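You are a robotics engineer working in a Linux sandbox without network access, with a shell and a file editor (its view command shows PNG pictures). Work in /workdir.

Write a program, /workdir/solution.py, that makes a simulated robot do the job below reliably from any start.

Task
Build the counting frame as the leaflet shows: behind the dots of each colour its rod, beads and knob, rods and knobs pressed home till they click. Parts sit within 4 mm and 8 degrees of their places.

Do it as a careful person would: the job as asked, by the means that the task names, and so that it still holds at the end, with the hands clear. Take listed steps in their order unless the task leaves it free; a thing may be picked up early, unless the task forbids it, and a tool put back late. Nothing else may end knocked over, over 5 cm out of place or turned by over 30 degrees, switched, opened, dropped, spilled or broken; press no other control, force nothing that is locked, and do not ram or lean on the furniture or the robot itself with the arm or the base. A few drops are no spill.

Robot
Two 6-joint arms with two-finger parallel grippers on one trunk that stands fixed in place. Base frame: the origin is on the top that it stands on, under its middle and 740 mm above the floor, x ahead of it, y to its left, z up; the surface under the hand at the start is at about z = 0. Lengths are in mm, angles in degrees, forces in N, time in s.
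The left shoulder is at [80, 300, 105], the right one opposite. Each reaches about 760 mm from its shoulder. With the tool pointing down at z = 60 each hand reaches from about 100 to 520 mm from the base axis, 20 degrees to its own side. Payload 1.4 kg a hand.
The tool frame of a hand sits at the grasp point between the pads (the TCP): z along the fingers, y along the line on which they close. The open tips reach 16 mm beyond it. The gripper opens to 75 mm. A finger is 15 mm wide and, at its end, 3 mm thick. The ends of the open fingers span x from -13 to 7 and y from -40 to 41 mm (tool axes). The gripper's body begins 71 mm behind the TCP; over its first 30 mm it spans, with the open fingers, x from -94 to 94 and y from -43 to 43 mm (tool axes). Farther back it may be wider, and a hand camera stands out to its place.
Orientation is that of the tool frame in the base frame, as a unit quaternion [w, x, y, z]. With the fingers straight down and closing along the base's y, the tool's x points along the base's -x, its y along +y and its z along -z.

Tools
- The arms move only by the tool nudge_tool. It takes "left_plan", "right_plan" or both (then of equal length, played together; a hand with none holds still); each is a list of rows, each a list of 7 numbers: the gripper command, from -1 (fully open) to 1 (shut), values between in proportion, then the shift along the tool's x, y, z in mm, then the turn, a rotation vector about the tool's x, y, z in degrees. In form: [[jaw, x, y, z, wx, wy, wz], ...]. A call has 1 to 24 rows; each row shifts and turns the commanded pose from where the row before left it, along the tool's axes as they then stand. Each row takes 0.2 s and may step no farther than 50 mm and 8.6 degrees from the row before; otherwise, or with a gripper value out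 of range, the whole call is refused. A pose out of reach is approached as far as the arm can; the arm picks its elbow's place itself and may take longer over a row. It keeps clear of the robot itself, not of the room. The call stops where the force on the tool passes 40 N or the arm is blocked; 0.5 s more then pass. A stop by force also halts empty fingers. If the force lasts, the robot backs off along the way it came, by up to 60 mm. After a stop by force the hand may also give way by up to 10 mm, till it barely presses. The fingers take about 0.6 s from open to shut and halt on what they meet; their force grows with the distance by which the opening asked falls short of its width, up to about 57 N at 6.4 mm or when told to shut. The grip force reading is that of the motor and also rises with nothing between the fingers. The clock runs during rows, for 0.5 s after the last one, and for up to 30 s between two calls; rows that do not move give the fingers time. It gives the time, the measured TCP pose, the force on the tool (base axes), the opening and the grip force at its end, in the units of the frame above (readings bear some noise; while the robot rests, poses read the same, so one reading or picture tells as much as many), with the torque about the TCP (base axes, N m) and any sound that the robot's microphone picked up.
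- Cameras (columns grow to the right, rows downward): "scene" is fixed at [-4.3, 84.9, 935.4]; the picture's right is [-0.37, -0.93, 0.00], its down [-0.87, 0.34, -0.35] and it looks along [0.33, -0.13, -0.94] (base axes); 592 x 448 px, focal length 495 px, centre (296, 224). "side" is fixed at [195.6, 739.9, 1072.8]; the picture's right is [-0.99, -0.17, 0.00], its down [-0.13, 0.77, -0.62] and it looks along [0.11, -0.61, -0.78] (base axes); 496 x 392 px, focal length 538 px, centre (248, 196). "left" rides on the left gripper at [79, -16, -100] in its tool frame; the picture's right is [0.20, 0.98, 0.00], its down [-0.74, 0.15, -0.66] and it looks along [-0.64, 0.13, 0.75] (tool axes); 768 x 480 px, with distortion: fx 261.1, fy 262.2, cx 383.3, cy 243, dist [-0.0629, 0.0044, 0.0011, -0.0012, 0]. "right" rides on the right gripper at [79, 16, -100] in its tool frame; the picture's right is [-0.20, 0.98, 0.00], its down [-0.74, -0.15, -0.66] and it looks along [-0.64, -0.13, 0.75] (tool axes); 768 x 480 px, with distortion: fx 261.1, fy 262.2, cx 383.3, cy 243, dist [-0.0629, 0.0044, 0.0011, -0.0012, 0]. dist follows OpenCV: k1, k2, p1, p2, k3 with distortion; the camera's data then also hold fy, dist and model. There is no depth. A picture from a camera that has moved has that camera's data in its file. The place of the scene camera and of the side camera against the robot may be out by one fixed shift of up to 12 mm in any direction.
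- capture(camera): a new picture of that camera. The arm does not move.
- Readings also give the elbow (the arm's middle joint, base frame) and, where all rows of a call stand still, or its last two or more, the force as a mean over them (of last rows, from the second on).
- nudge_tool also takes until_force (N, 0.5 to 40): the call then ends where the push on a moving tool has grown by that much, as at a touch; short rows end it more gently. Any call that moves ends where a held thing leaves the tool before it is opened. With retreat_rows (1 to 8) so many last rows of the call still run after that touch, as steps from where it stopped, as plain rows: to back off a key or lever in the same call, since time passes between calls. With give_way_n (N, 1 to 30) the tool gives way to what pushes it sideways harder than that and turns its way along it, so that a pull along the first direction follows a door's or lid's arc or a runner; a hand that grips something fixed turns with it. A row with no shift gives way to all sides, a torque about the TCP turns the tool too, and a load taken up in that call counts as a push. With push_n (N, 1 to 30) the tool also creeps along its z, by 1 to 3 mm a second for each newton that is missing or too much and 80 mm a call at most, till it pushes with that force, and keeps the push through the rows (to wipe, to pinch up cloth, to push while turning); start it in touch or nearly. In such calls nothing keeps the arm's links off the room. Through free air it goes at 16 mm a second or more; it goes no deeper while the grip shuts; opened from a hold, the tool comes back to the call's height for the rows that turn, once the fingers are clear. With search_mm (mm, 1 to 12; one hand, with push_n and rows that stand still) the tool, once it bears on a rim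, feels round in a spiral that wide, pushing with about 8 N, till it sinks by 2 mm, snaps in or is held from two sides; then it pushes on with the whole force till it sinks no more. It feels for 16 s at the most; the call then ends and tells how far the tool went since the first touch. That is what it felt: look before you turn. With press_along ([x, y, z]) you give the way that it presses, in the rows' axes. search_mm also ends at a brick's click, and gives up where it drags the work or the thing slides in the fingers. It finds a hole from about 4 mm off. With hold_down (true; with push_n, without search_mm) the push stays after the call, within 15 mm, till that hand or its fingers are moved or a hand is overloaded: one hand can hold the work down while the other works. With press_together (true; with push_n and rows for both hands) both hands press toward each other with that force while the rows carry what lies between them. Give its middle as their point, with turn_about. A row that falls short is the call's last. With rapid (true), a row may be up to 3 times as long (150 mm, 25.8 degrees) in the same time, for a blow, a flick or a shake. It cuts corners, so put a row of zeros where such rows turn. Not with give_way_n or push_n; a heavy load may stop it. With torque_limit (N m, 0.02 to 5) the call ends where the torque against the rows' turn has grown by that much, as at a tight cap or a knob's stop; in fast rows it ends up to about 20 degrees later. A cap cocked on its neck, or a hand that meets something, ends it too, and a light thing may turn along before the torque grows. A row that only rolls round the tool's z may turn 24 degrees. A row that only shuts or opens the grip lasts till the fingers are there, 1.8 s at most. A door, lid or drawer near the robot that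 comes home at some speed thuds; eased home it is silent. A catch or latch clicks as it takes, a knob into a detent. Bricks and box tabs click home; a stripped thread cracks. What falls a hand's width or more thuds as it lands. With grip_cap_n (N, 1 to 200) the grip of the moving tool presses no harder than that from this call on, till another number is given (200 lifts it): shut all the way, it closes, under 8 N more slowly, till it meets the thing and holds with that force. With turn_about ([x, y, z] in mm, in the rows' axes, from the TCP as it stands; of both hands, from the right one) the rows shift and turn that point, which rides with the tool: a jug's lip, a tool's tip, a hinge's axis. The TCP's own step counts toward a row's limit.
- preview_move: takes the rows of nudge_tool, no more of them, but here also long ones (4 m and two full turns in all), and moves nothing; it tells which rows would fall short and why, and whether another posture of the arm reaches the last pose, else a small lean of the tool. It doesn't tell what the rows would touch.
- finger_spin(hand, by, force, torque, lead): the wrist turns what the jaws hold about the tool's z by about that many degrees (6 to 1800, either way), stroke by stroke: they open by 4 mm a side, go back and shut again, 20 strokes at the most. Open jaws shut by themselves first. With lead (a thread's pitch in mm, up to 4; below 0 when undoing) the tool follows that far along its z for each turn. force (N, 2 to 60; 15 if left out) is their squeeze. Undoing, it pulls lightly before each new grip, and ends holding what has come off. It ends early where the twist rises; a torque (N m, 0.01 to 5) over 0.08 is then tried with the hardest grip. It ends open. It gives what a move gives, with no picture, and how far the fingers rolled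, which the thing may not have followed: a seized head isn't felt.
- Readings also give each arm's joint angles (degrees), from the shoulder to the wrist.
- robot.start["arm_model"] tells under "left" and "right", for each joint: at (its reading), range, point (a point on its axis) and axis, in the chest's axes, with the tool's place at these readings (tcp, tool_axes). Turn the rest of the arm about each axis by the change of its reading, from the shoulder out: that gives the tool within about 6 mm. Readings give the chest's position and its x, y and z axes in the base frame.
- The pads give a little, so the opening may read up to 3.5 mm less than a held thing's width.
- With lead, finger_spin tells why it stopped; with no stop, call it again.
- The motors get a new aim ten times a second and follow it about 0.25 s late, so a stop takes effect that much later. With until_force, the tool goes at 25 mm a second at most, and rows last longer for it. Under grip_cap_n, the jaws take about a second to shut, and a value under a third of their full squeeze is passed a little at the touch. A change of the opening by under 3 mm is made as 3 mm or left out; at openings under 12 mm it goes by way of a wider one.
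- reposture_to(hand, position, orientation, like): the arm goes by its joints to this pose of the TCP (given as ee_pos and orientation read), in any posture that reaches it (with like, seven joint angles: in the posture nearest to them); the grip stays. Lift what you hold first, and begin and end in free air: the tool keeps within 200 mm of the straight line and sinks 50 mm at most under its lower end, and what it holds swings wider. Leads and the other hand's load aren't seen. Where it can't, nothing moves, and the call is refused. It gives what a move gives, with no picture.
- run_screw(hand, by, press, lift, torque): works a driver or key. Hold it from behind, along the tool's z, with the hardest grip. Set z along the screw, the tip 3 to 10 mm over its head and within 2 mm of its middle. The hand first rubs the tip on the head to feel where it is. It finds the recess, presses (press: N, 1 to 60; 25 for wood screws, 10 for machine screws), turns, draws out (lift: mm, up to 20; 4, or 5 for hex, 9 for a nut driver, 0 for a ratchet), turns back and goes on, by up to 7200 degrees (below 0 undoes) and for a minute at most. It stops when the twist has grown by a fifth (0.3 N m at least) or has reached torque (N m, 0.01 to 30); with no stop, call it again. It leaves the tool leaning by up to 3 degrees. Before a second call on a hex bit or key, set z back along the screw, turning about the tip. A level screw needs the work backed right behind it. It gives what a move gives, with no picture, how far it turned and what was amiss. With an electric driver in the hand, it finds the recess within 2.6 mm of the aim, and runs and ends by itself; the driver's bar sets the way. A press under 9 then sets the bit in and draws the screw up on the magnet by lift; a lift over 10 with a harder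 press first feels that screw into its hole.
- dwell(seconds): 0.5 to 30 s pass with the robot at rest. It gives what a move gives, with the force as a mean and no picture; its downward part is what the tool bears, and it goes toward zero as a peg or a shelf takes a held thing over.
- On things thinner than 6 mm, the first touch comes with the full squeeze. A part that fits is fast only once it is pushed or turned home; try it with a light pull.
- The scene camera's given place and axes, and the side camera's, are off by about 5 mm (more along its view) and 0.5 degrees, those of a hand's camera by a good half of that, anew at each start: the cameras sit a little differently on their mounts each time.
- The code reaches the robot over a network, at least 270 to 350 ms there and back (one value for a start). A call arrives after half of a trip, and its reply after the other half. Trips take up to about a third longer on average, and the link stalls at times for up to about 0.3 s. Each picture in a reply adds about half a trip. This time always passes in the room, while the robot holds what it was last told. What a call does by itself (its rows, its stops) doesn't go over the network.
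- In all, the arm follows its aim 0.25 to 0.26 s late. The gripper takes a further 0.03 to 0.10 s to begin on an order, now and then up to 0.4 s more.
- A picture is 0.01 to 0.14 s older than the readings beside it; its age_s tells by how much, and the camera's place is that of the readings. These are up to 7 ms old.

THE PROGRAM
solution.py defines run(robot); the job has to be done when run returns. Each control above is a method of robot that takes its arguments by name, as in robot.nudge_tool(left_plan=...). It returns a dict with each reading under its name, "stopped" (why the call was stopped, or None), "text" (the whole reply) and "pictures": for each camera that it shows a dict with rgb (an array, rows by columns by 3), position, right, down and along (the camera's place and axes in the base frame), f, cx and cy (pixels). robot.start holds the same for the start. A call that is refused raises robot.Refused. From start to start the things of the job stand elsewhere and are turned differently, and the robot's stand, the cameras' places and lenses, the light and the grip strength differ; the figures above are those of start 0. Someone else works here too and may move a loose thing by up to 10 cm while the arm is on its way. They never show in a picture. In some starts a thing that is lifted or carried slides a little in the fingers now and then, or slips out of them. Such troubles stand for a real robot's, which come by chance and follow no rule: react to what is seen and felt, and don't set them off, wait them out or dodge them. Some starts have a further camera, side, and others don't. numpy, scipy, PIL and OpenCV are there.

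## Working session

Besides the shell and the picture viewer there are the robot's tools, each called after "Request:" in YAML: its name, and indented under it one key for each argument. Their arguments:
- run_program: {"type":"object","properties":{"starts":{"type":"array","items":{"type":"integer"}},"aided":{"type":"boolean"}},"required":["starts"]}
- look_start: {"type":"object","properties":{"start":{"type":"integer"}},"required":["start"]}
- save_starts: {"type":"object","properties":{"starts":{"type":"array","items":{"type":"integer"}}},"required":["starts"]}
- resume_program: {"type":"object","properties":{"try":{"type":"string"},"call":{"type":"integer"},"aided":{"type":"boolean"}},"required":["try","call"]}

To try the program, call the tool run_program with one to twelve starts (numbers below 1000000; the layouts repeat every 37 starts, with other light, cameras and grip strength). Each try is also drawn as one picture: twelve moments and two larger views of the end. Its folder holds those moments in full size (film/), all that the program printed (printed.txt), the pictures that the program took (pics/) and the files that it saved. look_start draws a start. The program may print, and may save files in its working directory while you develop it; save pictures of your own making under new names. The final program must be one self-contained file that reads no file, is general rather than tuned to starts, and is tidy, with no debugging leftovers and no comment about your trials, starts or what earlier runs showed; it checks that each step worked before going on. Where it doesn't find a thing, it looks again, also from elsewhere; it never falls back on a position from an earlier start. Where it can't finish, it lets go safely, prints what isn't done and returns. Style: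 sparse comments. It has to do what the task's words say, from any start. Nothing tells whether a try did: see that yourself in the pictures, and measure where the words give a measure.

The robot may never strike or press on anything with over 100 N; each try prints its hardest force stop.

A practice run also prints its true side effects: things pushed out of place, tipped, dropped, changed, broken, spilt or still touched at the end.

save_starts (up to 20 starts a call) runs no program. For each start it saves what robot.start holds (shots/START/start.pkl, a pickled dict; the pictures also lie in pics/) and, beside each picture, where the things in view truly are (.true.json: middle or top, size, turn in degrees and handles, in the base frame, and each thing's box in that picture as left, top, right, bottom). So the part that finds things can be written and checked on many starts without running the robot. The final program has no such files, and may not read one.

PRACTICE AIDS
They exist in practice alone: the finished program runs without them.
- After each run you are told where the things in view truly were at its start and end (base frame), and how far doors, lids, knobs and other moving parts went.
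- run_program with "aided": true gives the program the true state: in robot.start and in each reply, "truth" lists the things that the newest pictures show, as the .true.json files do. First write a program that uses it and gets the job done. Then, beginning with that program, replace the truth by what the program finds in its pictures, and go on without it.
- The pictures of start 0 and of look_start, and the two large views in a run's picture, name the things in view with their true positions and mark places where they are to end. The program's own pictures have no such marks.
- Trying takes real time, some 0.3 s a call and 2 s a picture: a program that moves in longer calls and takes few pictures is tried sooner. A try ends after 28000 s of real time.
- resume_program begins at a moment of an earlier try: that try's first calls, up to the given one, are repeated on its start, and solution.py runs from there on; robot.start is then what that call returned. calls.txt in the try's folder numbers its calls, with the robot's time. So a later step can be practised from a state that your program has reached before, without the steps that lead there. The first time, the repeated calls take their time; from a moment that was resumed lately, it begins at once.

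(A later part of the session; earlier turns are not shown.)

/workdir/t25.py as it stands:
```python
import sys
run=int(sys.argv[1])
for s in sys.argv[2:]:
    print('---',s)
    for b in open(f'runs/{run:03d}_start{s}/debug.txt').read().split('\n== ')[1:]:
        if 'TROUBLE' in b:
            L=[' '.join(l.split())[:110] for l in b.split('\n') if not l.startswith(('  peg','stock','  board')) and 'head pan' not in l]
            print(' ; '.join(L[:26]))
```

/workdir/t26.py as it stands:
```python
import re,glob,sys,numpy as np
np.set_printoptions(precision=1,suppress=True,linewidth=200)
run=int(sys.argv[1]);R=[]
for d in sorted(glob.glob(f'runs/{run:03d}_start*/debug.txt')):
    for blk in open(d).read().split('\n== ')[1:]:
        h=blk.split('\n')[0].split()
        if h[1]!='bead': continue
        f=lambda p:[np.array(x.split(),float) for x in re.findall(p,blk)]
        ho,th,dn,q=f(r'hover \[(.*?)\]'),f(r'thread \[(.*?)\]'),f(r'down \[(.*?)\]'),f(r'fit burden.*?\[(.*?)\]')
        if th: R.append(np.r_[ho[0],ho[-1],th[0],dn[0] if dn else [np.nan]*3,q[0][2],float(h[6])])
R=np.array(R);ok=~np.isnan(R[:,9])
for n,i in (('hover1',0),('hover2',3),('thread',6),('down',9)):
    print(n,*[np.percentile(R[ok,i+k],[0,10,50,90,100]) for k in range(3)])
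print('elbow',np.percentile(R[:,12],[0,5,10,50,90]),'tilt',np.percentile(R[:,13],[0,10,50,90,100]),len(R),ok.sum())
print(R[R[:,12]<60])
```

Request:
run_program:
  starts: [9,10,14,19,12,16,20,21]
  aided: true

```text
start 9: the program ran to its end; ended at 1603 s after 654 calls; force stops 0; side effects: count rod blue is still touched; picture: runs/031_start9/film.png
truly, at the start (base frame, mm): counting frame base middle [287.0, -241.0, 18.0], turned -32.0 degrees; red dough bead middle [360.0, 65.0, 22.0], turned 78.0 degrees; yellow dough bead middle [168.0, -457.0, 22.0], turned 130.0 degrees; yellow dough bead middle [216.0, 93.0, 22.0], turned -94.0 degrees; green dough bead middle [288.0, 76.0, 22.0], turned 172.0 degrees; green dough bead middle [433.0, 47.0, 22.0], turned -47.0 degrees; green dough bead middle [162.0, -536.0, 22.0], turned 99.0 degrees; blue dough bead middle [195.0, 13.0, 22.0], turned -141.0 degrees; blue dough bead middle [271.0, -6.0, 22.0], turned 0.0 degrees; blue dough bead middle [413.0, -32.0, 22.0], turned 141.0 degrees; blue dough bead middle [341.0, -16.0, 22.0], turned -78.0 degrees; red rod middle [371.0, -547.0, 43.0], turned -97.0 degrees; red knob middle [233.0, -546.0, 20.0], turned -97.0 degrees; yellow rod middle [383.0, -452.0, 60.0], turned -97.0 degrees; yellow knob middle [310.0, -475.0, 20.0], turned -97.0 degrees; green rod middle [365.0, -594.0, 77.0], turned -97.0 degrees
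truly, at the end (base frame, mm): counting frame base middle [287.0, -241.0, 18.0], turned -32.0 degrees; red dough bead middle [360.0, 65.0, 22.0], turned 78.0 degrees; yellow dough bead middle [168.0, -457.0, 22.0], turned 130.0 degrees; yellow dough bead middle [216.0, 93.0, 22.0], turned -94.0 degrees; green dough bead middle [288.0, 76.0, 22.0], turned 172.0 degrees; green dough bead middle [433.0, 47.0, 22.0], turned -47.0 degrees; green dough bead middle [162.0, -536.0, 22.0], turned 99.0 degrees; blue dough bead middle [195.0, 13.0, 22.0], turned -141.0 degrees; blue dough bead middle [271.0, -6.0, 22.0], turned 0.0 degrees; blue dough bead middle [413.0, -32.0, 22.0], turned 141.0 degrees; blue dough bead middle [341.0, -16.0, 22.0], turned -78.0 degrees; red rod middle [371.0, -547.0, 43.0], turned -97.0 degrees; red knob middle [233.0, -546.0, 20.0], turned -97.0 degrees; yellow rod middle [383.0, -451.0, 60.0], turned -97.0 degrees; yellow knob middle [310.0, -475.0, 20.0], turned -97.0 degrees; green rod middle [365.0, -594.0, 77.0], turned -97.0 degrees
TROUBLE the blue rod does not find its way in 594.3 56
TROUBLE the blue rod does not find its way in 841.1 101
TROUBLE the blue rod does not find its way in 1085.0 143
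TROUBLE the blue rod does not find its way in 1344.7 191
TROUBLE the blue rod does not find its way in 1592.2 235
Not done: blue rod, green rod, yellow rod, red rod, red bead, yellow bead, yellow bead, green bead, green bead

start 10: the program ran to its end; ended at 2112 s after 715 calls; force stops 0; side effects: none; picture: runs/031_start10/film.png
truly, at the start (base frame, mm): counting frame base middle [363.0, -129.0, 18.0], turned 88.0 degrees; red dough bead middle [359.0, 191.0, 22.0], turned 89.0 degrees; yellow dough bead middle [189.0, -367.0, 22.0], turned 137.0 degrees; yellow dough bead middle [213.0, 191.0, 22.0], turned -83.0 degrees; green dough bead middle [287.0, 188.0, 22.0], turned -177.0 degrees; green dough bead middle [434.0, 188.0, 22.0], turned -36.0 degrees; green dough bead middle [193.0, -446.0, 22.0], turned 106.0 degrees; blue dough bead middle [208.0, 108.0, 22.0], turned -130.0 degrees; blue dough bead middle [286.0, 105.0, 22.0], turned 11.0 degrees; blue dough bead middle [430.0, 106.0, 22.0], turned 152.0 degrees; blue dough bead middle [357.0, 108.0, 22.0], turned -67.0 degrees; red rod middle [402.0, -431.0, 43.0], turned -90.0 degrees; red knob middle [265.0, -447.0, 20.0], turned -90.0 degrees; yellow rod middle [402.0, -335.0, 60.0], turned -90.0 degrees; yellow knob middle [332.0, -367.0, 20.0], turned -90.0 degrees; green rod middle [402.0, -479.0, 77.0], turned -90.0 degrees
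truly, at the end (base frame, mm): counting frame base middle [276.0, -114.0, 18.0], turned 90.0 degrees; red dough bead middle [270.0, -219.0, 53.0], turned 72.0 degrees; yellow dough bead middle [270.0, -149.0, 87.0], turned 72.0 degrees; yellow dough bead middle [269.0, -148.0, 53.0], turned -35.0 degrees; green dough bead middle [287.0, 188.0, 22.0], turned -177.0 degrees; green dough bead middle [434.0, 188.0, 22.0], turned -36.0 degrees; green dough bead middle [193.0, -446.0, 22.0], turned 106.0 degrees; blue dough bead middle [208.0, 108.0, 22.0], turned -130.0 degrees; blue dough bead middle [286.0, 105.0, 22.0], turned 11.0 degrees; blue dough bead middle [430.0, 106.0, 22.0], turned 152.0 degrees; blue dough bead middle [357.0, 108.0, 22.0], turned -67.0 degrees; red rod middle [269.0, -219.0, 52.0], turned -48.0 degrees; red knob middle [265.0, -447.0, 20.0], turned -90.0 degrees; yellow rod middle [269.0, -149.0, 69.0], turned -128.0 degrees; yellow knob middle [332.0, -367.0, 20.0], turned -90.0 degrees; green rod middle [269.0, -79.0, 86.0], turned 96.0 degrees
TROUBLE the hands' cameras do not find the board 313.3 9
TROUBLE the right arm was stopped: stopped in row 12 (right hand): the held thing left the tool; the commanded pose is 857.6 62
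TROUBLE the right arm was stopped: stopped in row 10 (right hand): the held thing left the tool; the commanded pose is 992.6 81
TROUBLE no yellow bead is to be seen 1258.6 117
TROUBLE no yellow bead is to be seen 1462.6 143
TROUBLE no yellow bead is to be seen 1671.9 169
TROUBLE no yellow bead is to be seen 1883.9 195
TROUBLE no yellow bead is to be seen 2099.4 221
Not done: yellow bead, green bead, green bead, green bead, blue bead, blue bead, blue bead, blue bead, red kno

start 14: the program ran to its end; ended at 1330 s after 464 calls; force stops 0; side effects: none; picture: runs/031_start14/film.png
truly, at the start (base frame, mm): counting frame base middle [273.0, -15.0, 18.0], turned -169.0 degrees; red dough bead middle [387.0, 297.0, 22.0], turned 90.0 degrees; yellow dough bead middle [212.0, -287.0, 22.0], turned 137.0 degrees; yellow dough bead middle [241.0, 295.0, 22.0], turned -82.0 degrees; green dough bead middle [315.0, 293.0, 22.0], turned -176.0 degrees; green dough bead middle [462.0, 294.0, 22.0], turned -35.0 degrees; green dough bead middle [216.0, -366.0, 22.0], turned 106.0 degrees; blue dough bead middle [237.0, 213.0, 22.0], turned -129.0 degrees; blue dough bead middle [315.0, 210.0, 22.0], turned 12.0 degrees; blue dough bead middle [459.0, 213.0, 22.0], turned 153.0 degrees; blue dough bead middle [385.0, 214.0, 22.0], turned -66.0 degrees; red rod middle [425.0, -353.0, 43.0], turned -90.0 degrees; red knob middle [288.0, -368.0, 20.0], turned -90.0 degrees; yellow rod middle [425.0, -257.0, 60.0], turned -90.0 degrees; yellow knob middle [355.0, -288.0, 20.0], turned -90.0 degrees; green rod middle [425.0, -399.0, 77.0], turned -90.0 degrees
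truly, at the end (base frame, mm): counting frame base middle [387.0, -165.0, 56.0], turned 170.0 degrees; red dough bead middle [485.0, -219.0, 52.0], turned -3.0 degrees; yellow dough bead middle [415.0, -207.0, 52.0], turned 170.0 degrees; yellow dough bead middle [410.0, -240.0, 59.0], turned 165.0 degrees; green dough bead middle [315.0, 293.0, 22.0], turned -176.0 degrees; green dough bead middle [347.0, -195.0, 52.0], turned -159.0 degrees; green dough bead middle [341.0, -228.0, 55.0], turned 170.0 degrees; blue dough bead middle [237.0, 213.0, 22.0], turned -129.0 degrees; blue dough bead middle [315.0, 210.0, 22.0], turned 12.0 degrees; blue dough bead middle [459.0, 213.0, 22.0], turned 153.0 degrees; blue dough bead middle [385.0, 214.0, 22.0], turned -66.0 degrees; red knob middle [291.0, -376.0, 20.0], turned -89.0 degrees; yellow knob middle [356.0, -294.0, 20.0], turned -89.0 degrees; green rod middle [341.0, -227.0, 57.0], turned 1.0 degrees; green knob middle [291.0, -299.0, 20.0], turned -89.0 degrees; blue rod middle [270.0, -232.0, 58.0], turned -15.0 degrees
TROUBLE the yellow bead is not where it was 796.9 67
TROUBLE the left arm was stopped: stopped in row 6 (left hand): the held thing left the tool; the commanded pose is no 987.8 95
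TROUBLE the left arm was stopped: stopped in row 22 (left hand): the held thing left the tool; the commanded pose is n 996.8 95
TROUBLE the right arm was stopped: stopped in row 17 (right hand): the held thing left the tool; the commanded pose is 1274.5 128
TROUBLE the right arm was stopped: stopped in row 16 (right hand): the held thing left the tool; the commanded pose is 1291.2 128
TROUBLE the right arm was stopped: stopped in row 11 (right hand): the arm was blocked; the commanded pose is now the  1320.6 132
Not done: green bead, green bead, green bead, blue bead, blue bead, blue bead, blue bead, red knob, yellow kno

start 19: the program ran to its end; ended at 2379 s after 830 calls; force stops 0; side effects: none; picture: runs/031_start19/film.png
truly, at the start (base frame, mm): counting frame base middle [365.0, -32.0, 18.0], turned -102.0 degrees; red dough bead middle [415.0, 289.0, 22.0], turned 90.0 degrees; yellow dough bead middle [253.0, -277.0, 22.0], turned 137.0 degrees; yellow dough bead middle [268.0, 287.0, 22.0], turned -82.0 degrees; green dough bead middle [342.0, 285.0, 22.0], turned -176.0 degrees; green dough bead middle [490.0, 286.0, 22.0], turned -35.0 degrees; green dough bead middle [257.0, -356.0, 22.0], turned 106.0 degrees; blue dough bead middle [264.0, 204.0, 22.0], turned -129.0 degrees; blue dough bead middle [343.0, 202.0, 22.0], turned 12.0 degrees; blue dough bead middle [487.0, 205.0, 22.0], turned 153.0 degrees; blue dough bead middle [413.0, 206.0, 22.0], turned -66.0 degrees; red rod middle [465.0, -342.0, 43.0], turned -90.0 degrees; red knob middle [328.0, -357.0, 20.0], turned -90.0 degrees; yellow rod middle [466.0, -246.0, 60.0], turned -90.0 degrees; yellow knob middle [396.0, -278.0, 20.0], turned -90.0 degrees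; green knob middle [331.0, -280.0, 20.0], turned -90.0 degrees
truly, at the end (base frame, mm): counting frame base middle [365.0, -32.0, 18.0], turned -102.0 degrees; red dough bead middle [394.0, 70.0, 53.0], turned -89.0 degrees; yellow dough bead middle [379.0, 0.0, 53.0], turned -136.0 degrees; yellow dough bead middle [379.0, 2.0, 87.0], turned -159.0 degrees; green dough bead middle [364.0, -68.0, 87.0], turned 124.0 degrees; green dough bead middle [364.0, -67.0, 121.0], turned -97.0 degrees; green dough bead middle [364.0, -68.0, 53.0], turned -106.0 degrees; blue dough bead middle [350.0, -136.0, 87.0], turned -118.0 degrees; blue dough bead middle [349.0, -137.0, 53.0], turned -22.0 degrees; blue dough bead middle [350.0, -136.0, 155.0], turned 75.0 degrees; blue dough bead middle [348.0, -136.0, 121.0], turned -107.0 degrees; red rod middle [394.0, 70.0, 52.0], turned -20.0 degrees; red knob middle [328.0, -356.0, 20.0], turned -90.0 degrees; yellow rod middle [379.0, 1.0, 69.0], turned -43.0 degrees; yellow knob middle [396.0, -277.0, 20.0], turned -90.0 degrees; green rod middle [364.0, -67.0, 86.0], turned -39.0 degrees
TROUBLE the right arm was stopped: stopped in row 10 (right hand): the held thing left the tool; the commanded pose is 1520.4 167
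TROUBLE no blue bead is to be seen 1733.8 192
TROUBLE no blue bead is to be seen 1945.4 217
TROUBLE no blue bead is to be seen 2153.6 242
TROUBLE no blue bead is to be seen 2367.3 267
Not done: blue bead, red knob, yellow knob, green knob, blue knob

start 12: the program ran to its end; ended at 1040 s after 405 calls; force stops 0; side effects: none; picture: runs/031_start12/film.png
truly, at the start (base frame, mm): counting frame base middle [268.0, -151.0, 18.0], turned -159.0 degrees; red dough bead middle [314.0, 146.0, 22.0], turned 96.0 degrees; yellow dough bead middle [271.0, -346.0, 22.0], turned 133.0 degrees; yellow dough bead middle [169.0, 128.0, 22.0], turned -76.0 degrees; green dough bead middle [243.0, 134.0, 22.0], turned -170.0 degrees; green dough bead middle [389.0, 152.0, 22.0], turned -29.0 degrees; green dough bead middle [270.0, -425.0, 22.0], turned 102.0 degrees; blue dough bead middle [174.0, 45.0, 22.0], turned -123.0 degrees; blue dough bead middle [252.0, 51.0, 22.0], turned 18.0 degrees; blue dough bead middle [395.0, 71.0, 22.0], turned 159.0 degrees; blue dough bead middle [322.0, 63.0, 22.0], turned -60.0 degrees; red rod middle [479.0, -423.0, 43.0], turned -94.0 degrees; red knob middle [342.0, -431.0, 20.0], turned -94.0 degrees; yellow rod middle [485.0, -327.0, 60.0], turned -94.0 degrees; yellow knob middle [413.0, -355.0, 20.0], turned -94.0 degrees; green rod middle [476.0, -471.0, 77.0], turned -94.0 degrees
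truly, at the end (base frame, mm): counting frame base middle [273.0, 84.0, 70.0], turned -154.0 degrees; yellow dough bead middle [271.0, 165.0, 49.0], turned -157.0 degrees; yellow dough bead middle [257.0, 196.0, 42.0], turned 76.0 degrees; green dough bead middle [188.0, 172.0, 39.0], turned -139.0 degrees; green dough bead middle [203.0, 143.0, 50.0], turned -149.0 degrees; red knob middle [341.0, -431.0, 20.0], turned -93.0 degrees; yellow knob middle [413.0, -355.0, 20.0], turned -93.0 degrees; green rod middle [211.0, 128.0, 57.0], turned -1.0 degrees; green knob middle [348.0, -354.0, 20.0], turned -93.0 degrees; blue rod middle [141.0, 111.0, 55.0], turned 82.0 degrees; blue knob middle [406.0, -437.0, 20.0], turned -93.0 degrees; red dropper stem middle [464.0, 313.0, 56.0], turned -90.0 degrees; blue dropper bulb middle [353.0, 330.0, 30.0], turned -90.0 degrees; yellow dropper stem middle [464.0, 375.0, 56.0], turned -90.0 degrees; red dropper bulb middle [288.0, 375.0, 30.0], turned -90.0 degrees; yellow dropper bulb middle [353.0, 420.0, 30.0], turned -90.0 degrees
TROUBLE the right arm was stopped: stopped in row 10 (right hand): the held thing left the tool; the commanded pose is 914.5 95
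TROUBLE the right arm was stopped: stopped in row 12 (right hand): the held thing left the tool; the commanded pose is 931.6 95
TROUBLE the board is not to be seen 963.3 101
TROUBLE the board is not to be seen 995.3 107
TROUBLE the board is not to be seen 1027.1 113
Not done: green bead, green bead, blue bead, blue bead, blue bead, blue bead, red knob, yellow knob, green kno

start 16: the program ran to its end; ended at 1132 s after 388 calls; force stops 0; side effects: none; picture: runs/031_start16/film.png
truly, at the start (base frame, mm): counting frame base middle [226.0, -38.0, 18.0], turned -22.0 degrees; red dough bead middle [359.0, 271.0, 22.0], turned 80.0 degrees; yellow dough bead middle [182.0, -288.0, 22.0], turned 139.0 degrees; yellow dough bead middle [214.0, 294.0, 22.0], turned -92.0 degrees; green dough bead middle [286.0, 279.0, 22.0], turned 174.0 degrees; green dough bead middle [432.0, 255.0, 22.0], turned -45.0 degrees; green dough bead middle [189.0, -367.0, 22.0], turned 108.0 degrees; blue dough bead middle [196.0, 214.0, 22.0], turned -139.0 degrees; blue dough bead middle [272.0, 197.0, 22.0], turned 2.0 degrees; blue dough bead middle [415.0, 176.0, 22.0], turned 143.0 degrees; blue dough bead middle [343.0, 189.0, 22.0], turned -76.0 degrees; red rod middle [397.0, -344.0, 43.0], turned -88.0 degrees; red knob middle [261.0, -365.0, 20.0], turned -88.0 degrees; yellow rod middle [394.0, -248.0, 60.0], turned -88.0 degrees; yellow knob middle [325.0, -283.0, 20.0], turned -88.0 degrees; green rod middle [399.0, -392.0, 77.0], turned -88.0 degrees
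truly, at the end (base frame, mm): counting frame base middle [226.0, -38.0, 18.0], turned -22.0 degrees; red dough bead middle [132.0, 7.0, 53.0], turned -121.0 degrees; yellow dough bead middle [182.0, -288.0, 22.0], turned 139.0 degrees; yellow dough bead middle [197.0, -18.0, 53.0], turned 172.0 degrees; green dough bead middle [286.0, 279.0, 22.0], turned 174.0 degrees; green dough bead middle [432.0, 255.0, 22.0], turned -45.0 degrees; green dough bead middle [189.0, -366.0, 22.0], turned 108.0 degrees; blue dough bead middle [196.0, 214.0, 22.0], turned -139.0 degrees; blue dough bead middle [272.0, 197.0, 22.0], turned 2.0 degrees; blue dough bead middle [415.0, 176.0, 22.0], turned 143.0 degrees; blue dough bead middle [343.0, 189.0, 22.0], turned -76.0 degrees; red rod middle [131.0, 8.0, 52.0], turned 1.0 degrees; red knob middle [261.0, -365.0, 20.0], turned -88.0 degrees; yellow rod middle [196.0, -18.0, 69.0], turned 21.0 degrees; yellow knob middle [325.0, -282.0, 20.0], turned -88.0 degrees; green rod middle [261.0, -44.0, 86.0], turned 21.0 degrees
TROUBLE no yellow bead is within reach 840.7 67
TROUBLE no yellow bead is within reach 918.6 76
TROUBLE no yellow bead is within reach 986.4 85
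TROUBLE no yellow bead is within reach 1050.2 94
TROUBLE no yellow bead is within reach 1118.6 103
Not done: yellow bead, green bead, green bead, green bead, blue bead, blue bead, blue bead, blue bead, red kno

start 20: the program ran to its end; ended at 2403 s after 878 calls; force stops 0; side effects: none; picture: runs/031_start20/film.png
truly, at the start (base frame, mm): counting frame base middle [345.0, -37.0, 18.0], turned 132.0 degrees; red dough bead middle [397.0, 280.0, 22.0], turned 93.0 degrees; yellow dough bead middle [267.0, -272.0, 22.0], turned 134.0 degrees; yellow dough bead middle [251.0, 271.0, 22.0], turned -79.0 degrees; green dough bead middle [325.0, 273.0, 22.0], turned -173.0 degrees; green dough bead middle [472.0, 282.0, 22.0], turned -32.0 degrees; green dough bead middle [266.0, -351.0, 22.0], turned 103.0 degrees; blue dough bead middle [251.0, 189.0, 22.0], turned -126.0 degrees; blue dough bead middle [329.0, 190.0, 22.0], turned 15.0 degrees; blue dough bead middle [473.0, 200.0, 22.0], turned 156.0 degrees; blue dough bead middle [400.0, 197.0, 22.0], turned -63.0 degrees; red rod middle [476.0, -348.0, 43.0], turned -93.0 degrees; red knob middle [338.0, -356.0, 20.0], turned -93.0 degrees; yellow rod middle [481.0, -252.0, 60.0], turned -93.0 degrees; yellow knob middle [409.0, -280.0, 20.0], turned -93.0 degrees; green knob middle [344.0, -280.0, 20.0], turned -93.0 degrees
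truly, at the end (base frame, mm): counting frame base middle [345.0, -37.0, 18.0], turned 132.0 degrees; red dough bead middle [410.0, -121.0, 53.0], turned 27.0 degrees; yellow dough bead middle [364.0, -69.0, 53.0], turned 127.0 degrees; yellow dough bead middle [364.0, -68.0, 87.0], turned -131.0 degrees; green dough bead middle [317.0, -16.0, 87.0], turned 164.0 degrees; green dough bead middle [315.0, -16.0, 53.0], turned -65.0 degrees; green dough bead middle [317.0, -15.0, 121.0], turned -119.0 degrees; blue dough bead middle [270.0, 36.0, 155.0], turned -176.0 degrees; blue dough bead middle [269.0, 37.0, 53.0], turned -18.0 degrees; blue dough bead middle [270.0, 35.0, 121.0], turned 115.0 degrees; blue dough bead middle [270.0, 36.0, 87.0], turned -95.0 degrees; red knob middle [328.0, -360.0, 20.0], turned -93.0 degrees; yellow rod middle [363.0, -68.0, 69.0], turned -63.0 degrees; yellow knob middle [409.0, -280.0, 20.0], turned -93.0 degrees; green rod middle [316.0, -16.0, 86.0], turned 17.0 degrees; green knob middle [343.0, -279.0, 20.0], turned -93.0 degrees
TROUBLE the red bead does not go on its rod 684.6 53
TROUBLE the board is not where it was 880.1 77
TROUBLE the board is not where it was 995.4 91
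TROUBLE the board is not where it was 1115.4 105
TROUBLE the board is not where it was 1517.5 163
TROUBLE the board is not where it was 1936.6 231
TROUBLE the board is not where it was 2052.5 245
TROUBLE the board is not where it was 2156.3 260
TROUBLE the board is not where it was 2268.6 274
TROUBLE the board is not where it was 2380.1 288
Not done: red knob, yellow knob, green knob, blue knob

start 21: the program ran to its end; ended at 1033 s after 382 calls; force stops 0; side effects: caddy bulb blue tipped; caddy bulb blue was pushed out of place; picture: runs/031_start21/film.png
truly, at the start (base frame, mm): counting frame base middle [252.0, -271.0, 18.0], turned -91.0 degrees; red dough bead middle [307.0, 44.0, 22.0], turned 90.0 degrees; yellow dough bead middle [152.0, -522.0, 22.0], turned 133.0 degrees; yellow dough bead middle [160.0, 43.0, 22.0], turned -82.0 degrees; green dough bead middle [234.0, 41.0, 22.0], turned -176.0 degrees; green dough bead middle [382.0, 41.0, 22.0], turned -35.0 degrees; green dough bead middle [151.0, -601.0, 22.0], turned 102.0 degrees; blue dough bead middle [156.0, -39.0, 22.0], turned -129.0 degrees; blue dough bead middle [234.0, -42.0, 22.0], turned 12.0 degrees; blue dough bead middle [378.0, -40.0, 22.0], turned 153.0 degrees; blue dough bead middle [305.0, -39.0, 22.0], turned -66.0 degrees; red rod middle [360.0, -601.0, 43.0], turned -94.0 degrees; red knob middle [222.0, -607.0, 20.0], turned -94.0 degrees; yellow rod middle [367.0, -505.0, 60.0], turned -94.0 degrees; yellow knob middle [295.0, -532.0, 20.0], turned -94.0 degrees; green rod middle [357.0, -649.0, 77.0], turned -94.0 degrees
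truly, at the end (base frame, mm): counting frame base middle [234.0, 26.0, 71.0], turned -142.0 degrees; red dough bead middle [270.0, 154.0, 22.0], turned -13.0 degrees; yellow dough bead middle [152.0, -522.0, 22.0], turned 133.0 degrees; yellow dough bead middle [175.0, 118.0, 36.0], turned 115.0 degrees; green dough bead middle [214.0, 57.0, 22.0], turned -174.0 degrees; green dough bead middle [382.0, 42.0, 22.0], turned -35.0 degrees; green dough bead middle [150.0, -601.0, 22.0], turned 102.0 degrees; blue dough bead middle [143.0, -9.0, 22.0], turned -137.0 degrees; blue dough bead middle [179.0, 15.0, 22.0], turned 6.0 degrees; blue dough bead middle [378.0, -40.0, 22.0], turned 153.0 degrees; blue dough bead middle [307.0, -40.0, 22.0], turned -67.0 degrees; red rod middle [297.0, 116.0, 70.0], turned 170.0 degrees; red knob middle [222.0, -608.0, 20.0], turned -94.0 degrees; yellow rod middle [233.0, 86.0, 59.0], turned 92.0 degrees; yellow knob middle [294.0, -533.0, 20.0], turned -94.0 degrees; green rod middle [168.0, 56.0, 49.0], turned 151.0 degrees
TROUBLE a move was refused: row 1 steps farther than a row can; nothing moved 509.4 30
TROUBLE the right arm was stopped: stopped in row 22 (right hand): the held thing left the tool; the commanded pose is 897.9 81
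TROUBLE the right arm was stopped: stopped in row 14 (right hand): the held thing left the tool; the commanded pose is 920.0 81
TROUBLE the board is not to be seen 955.4 87
TROUBLE the board is not to be seen 987.7 93
TROUBLE the board is not to be seen 1020.3 99
Not done: yellow bead, yellow bead, green bead, green bead, green bead, blue bead, blue bead, blue bead, blue
```

```bash
cd /workdir && cat t16.py && python3 t25.py 31 14 12 | cut -c1-2500
```

```text
import pickle,sys,numpy as np,glob
run,s,t0,t1=int(sys.argv[1]),int(sys.argv[2]),float(sys.argv[3]),float(sys.argv[4])
for c in pickle.load(open(f'runs/{run:03d}_start{s}/calls.pkl','rb')):
    if t0<=c[0]<=t1: print(c[0],c[1],'cmd',c[2],'w',c[3],'g',c[4],'F',c[5],'p',c[6],[x[:70] for x in c[7]])
--- 14
yellow bead left burden 4 tilt 15 771.5 [251.1 296.1 22. ] ; seen [-0.1 -0.6 0.6] 1.0 1.0 ; TROUBLE the yellow bead is not where it was 796.9 67 ; Trying again: the yellow bead is not where it was
green bead left burden 8 tilt 20 934.3 [473.1 291. 22. ] ; seen [-1.7 1. 0.5] 0.95 1.0 ; seen [ 0.3 -0.6 -0.6] 0.95 1.0 ; seen [ 0.4 -0.6 -0.4] 0.92 0.98 ; miss [-1.6 -0.9 -0.3] ; shut [-2.6 -0.9 4.7] p [467.2 291.7 22.4] F [-0.4, 0.7, 1.4] w 44.5 g 1.1 ; held [-2.1 0. -1.9] 2.0855121701528052e-05 ; fit burden 5 yaw -80 [-55.6 5.6 80.8 75.4 -8. -22.8] ; hover [-0.5 -1.6 0. ] ; hover [ 0.4 -0.2 0.8] ; thread [ 0. -0.1 -11.2] ; !! 983.0 ['heard: thud', 'stopped in row 6 (left hand): the held thing left the tool; the commanded pose is no ; TROUBLE the left arm was stopped: stopped in row 6 (left hand): the held thing left the tool; the commanded po ; Trying again: the left arm was stopped: stopped in row 6 (left hand): the held thing left the tool; the comman ; !! 996.8 ['heard: thud', 'stopped in row 22 (left hand): the held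 thing left the tool; the commanded pose is n ; TROUBLE the left arm was stopped: stopped in row 22 (left hand): the held thing left the tool; the commanded p ; Trying again: the left arm was stopped: stopped in row 22 (left hand): the held thing left the tool; the comma
green bead right burden 8 tilt 20 1208.7 [ 218.9 -369.6 22. ] ; seen [-0.7 1. 2.2] 0.95 1.0 ; seen [ 0.5 0.4 -0.3] 0.97 1.0 ; seen [ 0.3 0. -0.3] 0.98 0.93 ; miss [-0.1 0.1 0. ] ; shut [-1.1 0.2 5. ] p [ 218.3 -365.1 26.5] F [-0.7, -1.1, 1.5] w 41.7 g 2.2 ; held [-0.7 0.2 -1.1] 1.666110542969165e-05 ; fit burden 4 yaw 10 [ 52. 18.7 65.2 81. -13.5 -39.9] ; hover [ 0.5 -0.2 1.8] ; hover [1.2 0.6 1.2] ; thread [ 0.5 0.5 -10.6] ; !! 1266.7 ['stopped in row 17 (right hand): the held thing left the tool; the commanded pose is now the measur ; TROUBLE the right arm was stopped: stopped in row 17 (right hand): the held thing left the tool; the commanded ; Trying again: the right arm was stopped: stopped in row 17 (right hand): the held thing left the tool; the com ; !! 1291.2 ['stopped in row 16 (right hand): the held thing left the tool; the commanded pose is now the measur ; TROUBLE the right arm was stopped: stopped in row 16 (right hand): the held thing left the tool; the commanded ; Trying again: the right arm was stopped: stopped in row 16 (right hand): the held thing left the tool; the com ; !! 1320.6 ['the right forearm leant on something, up to 40 N', 'hardest press of base, trunk or arm so far: 36 ; TROUBLE the right arm was stopped: stopped in row 11 (right hand): the arm was blocked; the commanded pose is  ; Giving up: the right arm was stopped: stopped in row 11 (right hand): the arm was blocked; the commanded pose  ; !! 1325.5 ['the right forearm leant on something, up to 5 N', 'hardest press of base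, trunk or arm so far: 36  ; !! 1329.7 ['hardest press of base, trunk or arm so far: 36 N'] ; Not done: green bead, green bead, green bead, blue bead, blue bead, blue bead, blue bead, red knob, yellow kno ; 
--- 12
green bead right burden 2 tilt 15 864.6 [249.7 133.6 22. ] ; seen [-3.5 0.1 4.7] 0.9 1.0 ; seen [-0.7 -0.1 0.6] 0.9 1.0 ; seen [ 0. 0.2 -0.5] 0.78 0.97 ; miss [-2.5 0.4 0.2] ; shut [-3.5 0.4 5.2] p [243.7 128.5 27.5] F [0.1, -1.6, 0.9] w 43.9 g 1.2 ; held [-2.4 0.2 -2.2] 2.9058850210378576e-05 ; fit burden 2 yaw 50 [ 35.2 -12.8 98.9 80.1 3.6 14.6] ; hover [-1.7 -1.8 0.6] ; hover [0.6 0.7 1.4] ; thread [ 2.3 -1.2 -12.6] ; !! 908.9 ['stopped in row 10 (right hand): the held thing left the tool; the commanded pose is now the measure ; TROUBLE the right arm was stopped: stopped in row 10 (right hand): the held thing left the tool; the commanded ; Trying again: the right arm was stopped: stopped in row 10 (right hand): the held thing left the tool; the com ; !! 931.6 ['stopped in row 12 (right hand): the held thing left the tool; the commanded pose is now the measure ; TROUBLE the right arm was stopped: stopped in row 12 (right hand): the held thing left the tool; the commanded ; Trying again: the right arm was stopped: stopped in row 12 (right hand): the held thing left the tool; the com ; TROUBLE the board is not to be seen 963.3 101 ; Trying again: the board is not to be seen ; TROUBLE the board is not to be seen 995.3 107 ; Trying again: the board is not to be seen ; TROUBLE the board is not to be seen 1027.1 113 ; Giving up: the board is not to be seen ; Not done: green bead, green bead, blue bead, blue bead, blue bead, blue bead, red knob, yellow knob, green kno ; 
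```

View /workdir/runs/031_start12/film.png

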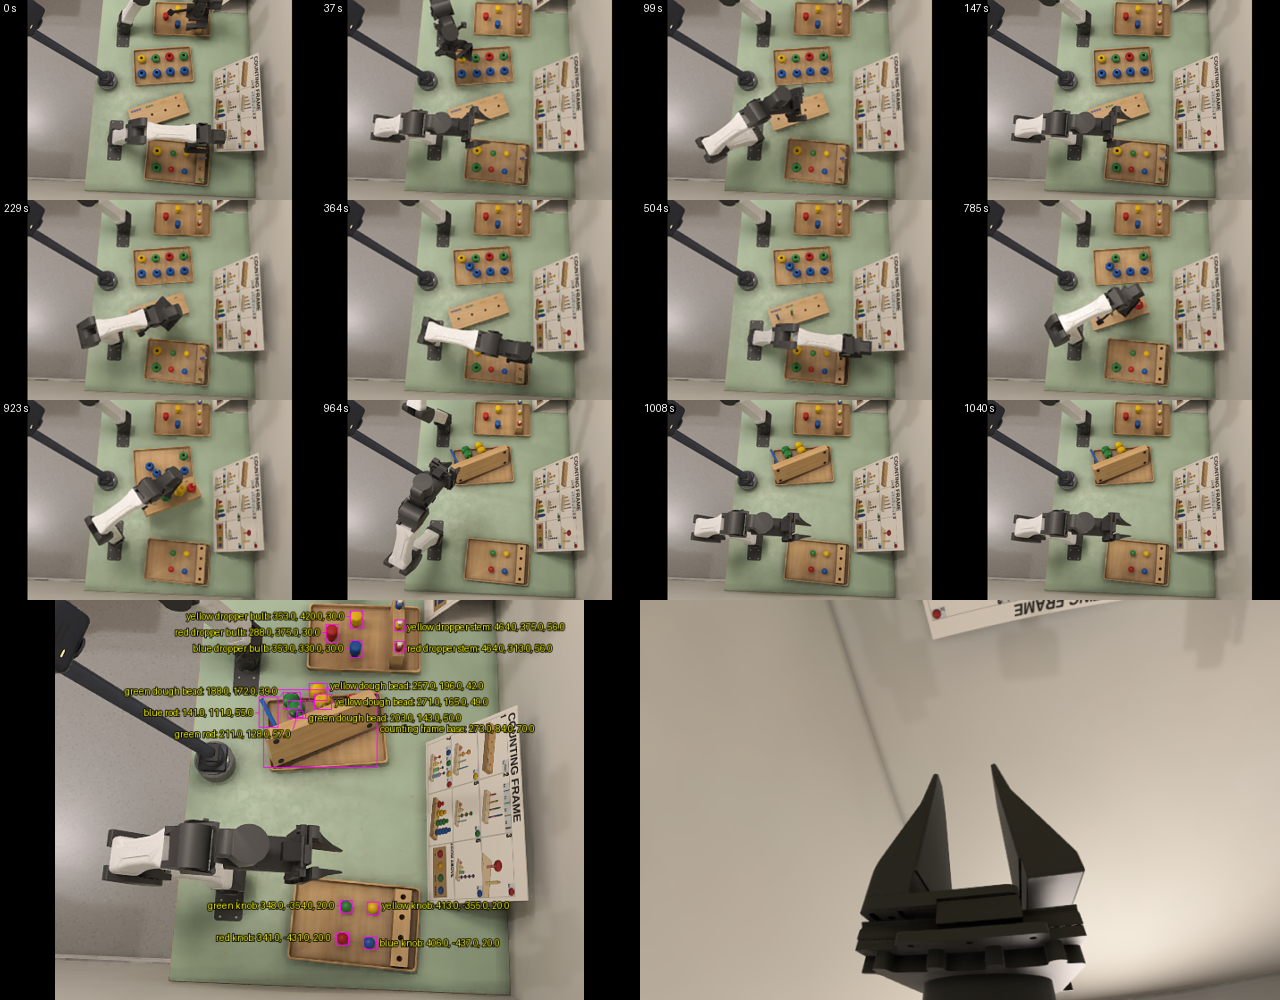

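```bash
cd /workdir && python3 t16.py 31 12 880 935 | cut -c1-200; echo; python3 t16.py 31 14 960 1000 | cut -c1-200; echo; python3 t25.py 31 10 19 21 16 | cut -c1-1300
```

```text
880.0 right cmd 57.0 w 56.8 g 0.0 F [-0.9, -2.2, 0.2] p [241.4, 129.7, 61.2] []
883.0 right cmd 57.0 w 56.8 g 0.1 F [0.2, 0.0, 2.1] p [240.6, 128.8, 31.6] []
886.8 right cmd 0 w 43.9 g 1.2 F [0.1, -1.6, 0.9] p [240.1, 128.1, 28.2] []
889.7 right cmd 0 w 43.9 g 1.5 F [0.0, -1.9, -3.9] p [240.0, 126.7, 62.5] []
896.0 right cmd 0 w 43.9 g 0.7 F [2.5, 2.2, 2.5] p [236.0, -175.5, 194.2] []
898.7 right cmd 0 w 43.9 g 1.5 F [1.7, 2.7, 3.1] p [236.3, -177.2, 182.7] []
901.0 right cmd 0 w 43.9 g 1.0 F [1.9, -0.6, 1.4] p [235.2, -174.4, 178.1] []
905.2 right cmd 0 w 43.9 g 1.4 F [0.8, 0.7, 1.1] p [238.6, -175.0, 159.3] []
908.9 right cmd 0 w 25.4 g 0.0 F [0.7, -1.5, 0.1] p [236.7, -173.7, 142.1] ['stopped in row 10 (right hand): the held thing left the tool; the comm']
914.5 right cmd 0 w 6.3 g 46.6 F [-1.1, -2.8, -13.2] p [236.4, -173.5, 173.6] []
917.0 right cmd 0 w 6.3 g 46.7 F [-1.9, -2.8, -11.1] p [236.5, -173.4, 173.8] []
923.3 right cmd 0 w 6.6 g 47.9 F [-3.0, -0.2, -14.1] p [317.8, -99.9, 274.3] []
924.5 right cmd 0 w 6.6 g 48.1 F [-2.6, -1.9, -15.1] p [320.2, -98.1, 279.1] []
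928.2 right cmd 0 w 6.3 g 46.7 F [-0.5, -2.2, -6.0] p [285.1, -35.9, 188.3] []
931.6 right cmd 0 w 0.0 g 0.1 F [0.1, 0.4, 0.9] p [236.3, 122.5, 118.4] ['stopped in row 12 (right hand): the held thing left the tool; the comm']
934.0 right cmd 0 w 0.0 g 0.0 F [0.2, 0.1, 0.3] p [236.5, 122.4, 118.4] []

963.4 left cmd 0 w 44.5 g 0.9 F [0.8, 0.1, -2.3] p [461.2, 294.3, 105.0] []
968.7 left cmd 0 w 44.5 g 1.1 F [1.2, 0.9, -2.4] p [233.3, 38.0, 198.6] []
973.0 left cmd 0 w 44.5 g 1.2 F [-2.3, 4.5, -3.5] p [242.5, -17.3, 181.5] []
975.7 left cmd 0 w 44.5 g 1.1 F [0.0, -2.9, 1.4] p [244.8, -17.2, 176.3] []
979.9 left cmd 0 w 44.5 g 0.8 F [-1.7, 2.3, -1.5] p [246.0, -18.2, 159.1] []
983.0 left cmd 0 w 26.9 g 0.0 F [-0.5, -1.9, 2.2] p [246.5, -18.8, 153.4] ['heard: thud', 'stopped in row 6 (left hand): the held thing left the tool; the comman']
987.8 left cmd 0 w 6.6 g 46.9 F [-3.7, 6.0, -13.2] p [246.4, -17.4, 165.1] []
990.3 left cmd 0 w 6.6 g 47.8 F [-2.7, 6.0, -12.1] p [246.4, -17.3, 165.2] []
996.8 left cmd 0 w 0.0 g 0.1 F [0.3, -0.8, -0.5] p [363.7, 21.1, 280.1] ['heard: thud', 'stopped in row 22 (left hand): the held thing left the tool; the comma']
999.2 left cmd 0 w 0.0 g 0.0 F [-0.9, -0.4, 1.3] p [363.7, 21.2, 280.2] []

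--- 10
yellow bead right burden 10 tilt 5 827.6 [ 196.5 -366. 22. ] ; seen [1.9 1.5 1.7] 0.83 1.0 ; seen [0.4 0.4 1. ] 0.83 1.0 ; seen [ 1. -0.4 -0.1] 0.75 0.93 ; miss [-1. 0.1 0.1] ; shut [-2. 0.1 5.1] p [ 197.9 -362.6 28.1] F [0.6, 0.3, 1.1] w 41.6 g 1.1 ; !! 857.6 ['stopped in row 12 (right hand): the held thing left the tool; the commanded pose is now the measure ; TROUBLE the right arm was stopped: stopped in row 12 (right hand): the held thing left the tool; the commanded ; Trying again: the right arm was stopped: stopped in row 12 (right hand): the held thing left the tool; the com
yellow bead right burden 13 tilt 30 928.2 [194.5 199.5 22. ] ; seen [ 3.1 -0.5 2.7] 1.0 1.0 ; seen [-0.7 0.1 0.3] 0.95 1.0 ; seen [ 1.1 0.7 -0.5] 0.84 0.97 ; miss [-0.3 0.4 2.6] ; seen [0.5 0.5 0.3] 0.87 0.88 ; miss [-0.9 -1.2 0. ] ; shut [-1.9 -1.2 5. ] p [195.2 202.2 28.6] F [-1.0, 2.2, 1.8] w 41.3 g 0.8 ; held [ 2.4 -0.5 -0.9] 3.6807675434678194e-05 ; fit burden 1 yaw 80 [ 17.1 -18.8 110.4 73.4 26.6 59.4] ; hover [-3.9 0.4 0.5] ; hover [ 0.3 1.3 -0.3] ; thread [ 1.6 -1.8 -9. ] ; !! 987.8 ['stopped in row 10 (right hand): the held thing left the tool; the commanded pose is now the measure ; TROUBLE the right arm was stopped: stopped in row 10 (right hand): the held thing left the tool; the commanded ; Trying again: the right arm was stopped: stopped in row 10 (right hand): the held thing left the tool; the com
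yellow bead right burden 21 tilt 5 1192.8 [ 198.4 -360.5 22. ] ; seen [ 0.6 -0.2 2.9] 0.98 1.0 ; seen [-0. -0.3 1.2] 1.0 1.0 ; seen [ 1.8 0.2 -0.7] 0.95 0.93 ; miss [-1.3 -0.3 1. ] ; shut [-2.3 -0.3 6. ] p [ 196.8 -361.8 29.4] F [0.2, 0.7, 0.8] w 41.3 g 2.4 ; held [-0.4 -0.1 -1.5] 8.91853587521535e-06 ; fit burden 6 yaw -30 [ 38.2 -1.3 95.9 83.7 -5. -68.2] ; hover [-2.3 0.4 2.2] ; hover [ 0.5 -0.4 -1. ] ; thread [-0.3 0.4 -8.5] ; down [0.5 2.1 8.2] p [ 268.7 -136.7 73.5] F [3.4, 1.4, 5.1] w 41.6 g 3.4 ; painted yellow bead 0.94 ; TROUBLE no yellow bead is to be seen 1258.6 117 ; Trying again: no yellow bead is to be seen ; TROUBLE no yellow bead is to be seen 1462.6 143 ; Trying again: no yellow bead is to be seen ; TROUBLE no yellow bead is to be seen 1671.9 169 ; Trying again: no yellow bead is to be seen ; TROUBLE no yellow bead is to be seen 1883.9 195 ; Trying again: no yellow bead is to be seen ; TROUBLE no yellow bead is to be seen 2099.4 221 ; Giving up: no yellow bead is to be seen ; Not done: yellow bead, green bead, green bead, green bead, blue bead, blue bead, blue bead, blue bead, red kno ; 
--- 19
blue bead right burden 10 tilt 30 1464.2 [318.1 202.1 22. ] ; seen [0.9 0.4 2.9] 0.97 1.0 ; seen [-0.3 -0.2 -0.3] 0.97 1.0 ; seen [-0.5 0.3 -0.3] 0.98 0.95 ; miss [-2.2 0.2 0.1] ; shut [-3.3 0.2 5.1] p [315.6 199.1 24.2] F [0.0, 0.1, 2.1] w 44.2 g 1.3 ; held [-1.3 0.2 -2.6] 3.80875756295866e-05 ; fit burden 0 yaw 30 [ 28.1 -10. 90.9 70.1 1.4 1.7] ; hover [-3.5 0.6 -0.2] ; hover [ 0.4 -1.2 -1.1] ; thread [ 2.6 -0.9 -8. ] ; !! 1515.4 ['stopped in row 10 (right hand): the held thing left the tool; the commanded pose is now the measur ; TROUBLE the right arm was stopped: stopped in row 10 (right hand): the held thing left the tool; the commanded ; Trying again: the right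 arm was stopped: stopped in row 10 (right hand): the held thing left the tool; the com ; TROUBLE no blue bead is to be seen 1733.8 192 ; Trying again: no blue bead is to be seen ; TROUBLE no blue bead is to be seen 1945.4 217 ; Trying again: no blue bead is to be seen ; TROUBLE no blue bead is to be seen 2153.6 242 ; Trying again: no blue bead is to be seen ; TROUBLE no blue bead is to be seen 2367.3 267 ; Giving up: no blue bead is to be seen ; Not done: blue bead, red knob, yellow knob, green knob, blue knob ; 
--- 21
yellow rod right burden 1 tilt 10 507.4 [ 381.2 -500.4 9. ] ; TROUBLE a move was refused: row 1 steps farther than a row can; nothing moved 509.4 30 ; Trying again: a move was refused: row 1 steps farther than a row can; nothing moved
yellow bead right burden 3 tilt 15 833.3 [163.2 47.5 22. ] ; seen [2.6 1.1 2.5] 0.93 1.0 ; seen [-1.6 1.3 2.1] 0.98 1.0 ; seen [0.3 0.3 0.3] 0.93 0.95 ; miss [ 0. 0.7 -1.4] ; shut [-1. 0.7 3.6] p [163.1 48.9 28.6] F [-0.6, -0.1, 1.3] w 41.2 g 1.3 ; held [ 0.4 -0.2 -1.8] 1.422850927392881e-05 ; fit burden 1 yaw 60 [ 9.9 -14.6 106.9 77.4 12.1 48.9] ; hover [ 0.6 -0.2 0.1] ; hover [ 0.1 -0.4 -0.6] ; thread [ 0.6 -1.1 -8.1] ; !! 890.6 ['stopped in row 22 (right hand): the held thing left the tool; the commanded pose is now the measure ; TROUBLE the right arm was stopped: stopped in row 22 (right hand): the held thing left the tool; the commanded ; Trying again: the right arm was stopped: stopped in row 22 (right hand): the held thing left the tool; the com ; !! 920.0 ['stopped in row 14 (right hand): the held thing left the tool; the commanded pose is now the measure ; TROUBLE the right arm was stopped: stopped in row 14 (right hand): the held thing left the tool; the commanded ; Trying again: the right arm was stopped: stopped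 in row 14 (right hand): the held thing left the tool; the com ; TROUBLE the board is not to be seen 955.4 87 ; Trying again: the board is not to be seen ; TROUBLE the board is not to be seen 987.7 93 ; Trying again: the board is not to be seen ; TROUBLE the bo
--- 16
yellow bead left burden 26 tilt 5 770.9 [203.6 297.9 22. ] ; seen [-5.1 -2.1 -0.1] 0.95 1.0 ; seen [ 1.1 -1.1 -1.2] 0.97 1.0 ; seen [ 0.2 -1. -1.1] 0.88 0.93 ; miss [-0.6 -0.2 1.2] ; shut [-1.6 -0.2 6.3] p [197.9 295. 25. ] F [-0.8, 0.7, 1.7] w 44.5 g 1.1 ; held [-0.3 -1. -0.9] 2.2962899392966034e-06 ; fit burden 7 yaw -140 [-67.3 16.2 76.1 86.4 -4.9 -72.6] ; hover [-2.2 -1.9 -1.8] ; hover [1.5 2.2 1.6] ; hover [0.5 0.1 0.2] ; thread [ 0.6 0.6 -11.1] ; down [-1.1 0.5 1.7] p [193. -16.5 68.4] F [1.8, -3.3, 2.0] w 44.5 g 1.3 ; painted yellow bead 0.97 ; TROUBLE no yellow bead is within reach 840.7 67 ; Trying again: no yellow bead is within reach ; TROUBLE no yellow bead is within reach 918.6 76 ; Trying again: no yellow bead is within reach ; TROUBLE no yellow bead is within reach 986.4 85 ; Trying again: no yellow bead is within reach ; TROUBLE no yellow bead is within reach 1050.2 94 ; Trying again: no yellow bead is within reach ; TROUBLE no yellow bead is within reach 1118.6 103 ; Giving up: no yellow bead is within reach ; Not done: yellow bead, green bead, green bead, green bead, blue bead, blue bead, blue bead, blue bead, red kno ; 
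```

```bash
cd /workdir && python3 t17.py 31; python3 t26.py 31; grep -h -A0 "^shut" runs/031_*/debug.txt | awk '{print $(NF-2), $NF}' | awk '$1>35' | sort -k2 -n | awk '{printf "%s/%s ", $1,$2}'
```

```text
held rod 34 mean [-0.4  0.4  1.3 -0.4  0.4  1.3 16.9  9.4 16.7] sd [ 3.3  2.4  1.5  3.3  2.4  1.5 11.4  1.7  3.7] max [9.4 7.1 5. ]
touch rod 42 mean [-0.6  0.5  1.4 -0.6  0.5  1.4 18.7  7.6 16.6] sd [ 3.5  2.1  1.6  3.5  2.1  1.6 12.5  4.1  3.7] max [9.8 6.8 4.8]
part bead 141 mean [-3.   3.   1.2 36.2] sd [10.4  4.3  2.  27.4] max [17.3 30.5  5.5]
held bead 97 mean [-1.  -0.1  1.1 -0.8 -0.2  1.1 19.5  1.7 16.3] sd [0.9 0.6 0.5 0.9 1.2 0.7 7.7 1.7 3.7] max [2.6 1.4 3.4]
part knob 20 mean [-14.    0.8  -1.2  30.6] sd [ 0.4  0.4  0.6 29. ] max [14.8  1.7  2.1]
hover1 [-3.3 -2.2 -0.8  0.6  3.1] [-3.7 -2.2 -0.2  1.2  1.7] [-3.  -1.8 -0.3  2.2  3.1]
hover2 [-1.2 -0.4  0.4  1.3  1.7] [-1.5 -0.7  0.   0.9  1.8] [-3.3 -1.2  0.1  2.5  3.3]
thread [-1.4 -0.1  1.3  2.6  4.8] [-2.4 -1.3 -0.2  1.3  1.5] [-13.4 -12.   -9.6  -7.1  -5.1]
down [-1.5 -1.   0.   0.9  3.9] [-1.2 -0.6  0.3  1.   2.1] [-3.  -1.2  0.3  6.8  8.4]
elbow [ 52.   62.4  64.4  80.6 103.9] tilt [ 5.  15.  20.  31.5 35. ] 38 31
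[[ 1.5 -3.6 -1.4 -1.2 -0.1  0.5  5.5 -1.9 -9.2  nan  nan  nan 53.9 30. ]
 [ 0.5 -2.6  2.2  0.2  0.2 -3.3  4.8 -0.7 -5.1  0.3 -0.5 -0.2 52.  30. ]]awk: cmd. line:1: (FILENAME=- FNR=2) fatal: attempt to access field -1
```

```bash
cd /workdir && ls runs/030_start12; cat runs/030_start12/printed.txt | cut -c1-300 | head; python3 t25.py 30 12 | cut -c1-1500; grep -n -i -E "dent|spoil|squash" -r runs/0[23]*/*.txt | cut -c1-250 | head -20
```

```text
calls.pkl
calls.txt
debug.txt
film
film.png
log.pkl
pics
printed.txt
solution.py
TROUBLE the right arm was stopped: stopped in row 4 (right hand): the held thing left the tool; the commanded pose is  1173.7 140
TROUBLE something keeps the fingers from the blue bead 1351.2 165
TROUBLE something keeps the fingers from the blue bead 1445.5 177
--- 12
blue bead right burden 14 tilt 30 1147.2 [399.1 73.6 22. ] ; seen [ 0.2 -4.9 1. ] 0.95 1.0 ; seen [ 0. -0.5 0.3] 0.92 1.0 ; seen [-0.4 -0.5 0.5] 0.96 0.87 ; seen [0.3 0.4 0.6] 0.96 0.88 ; seen [-0.2 -0.2 -0.2] 0.96 0.87 ; !! 1173.7 ['stopped in row 4 (right hand): the held thing left the tool; the commanded pose is now the measure ; TROUBLE the right arm was stopped: stopped in row 4 (right hand): the held thing left the tool; the commanded 
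blue bead right burden 18 tilt 35 1320.9 [400.2 72. 22. ] ; seen [-1.1 -2.5 2. ] 1.0 1.0 ; seen [-0.2 -0.5 -0.1] 0.98 1.0 ; seen [-1.1 0.6 0.1] 0.9 0.87 ; seen [ 0.2 -0.3 0.4] 0.86 0.85 ; seen [ 0. -0.2 -0.1] 0.91 0.92 ; seen [-0.7 0.7 0.1] 0.85 0.92 ; TROUBLE something keeps the fingers from the blue bead 1351.2 165
blue bead right burden 19 tilt 30 1422.8 [395.9 71.5 22. ] ; seen [ 2.7 -3.2 1.7] 0.93 1.0 ; seen [-0.1 -0.4 -0.1] 0.88 1.0 ; seen [ 0.3 -0.5 -0.1] 0.88 0.95 ; TROUBLE something keeps the fingers from the blue bead 1445.5 177
```

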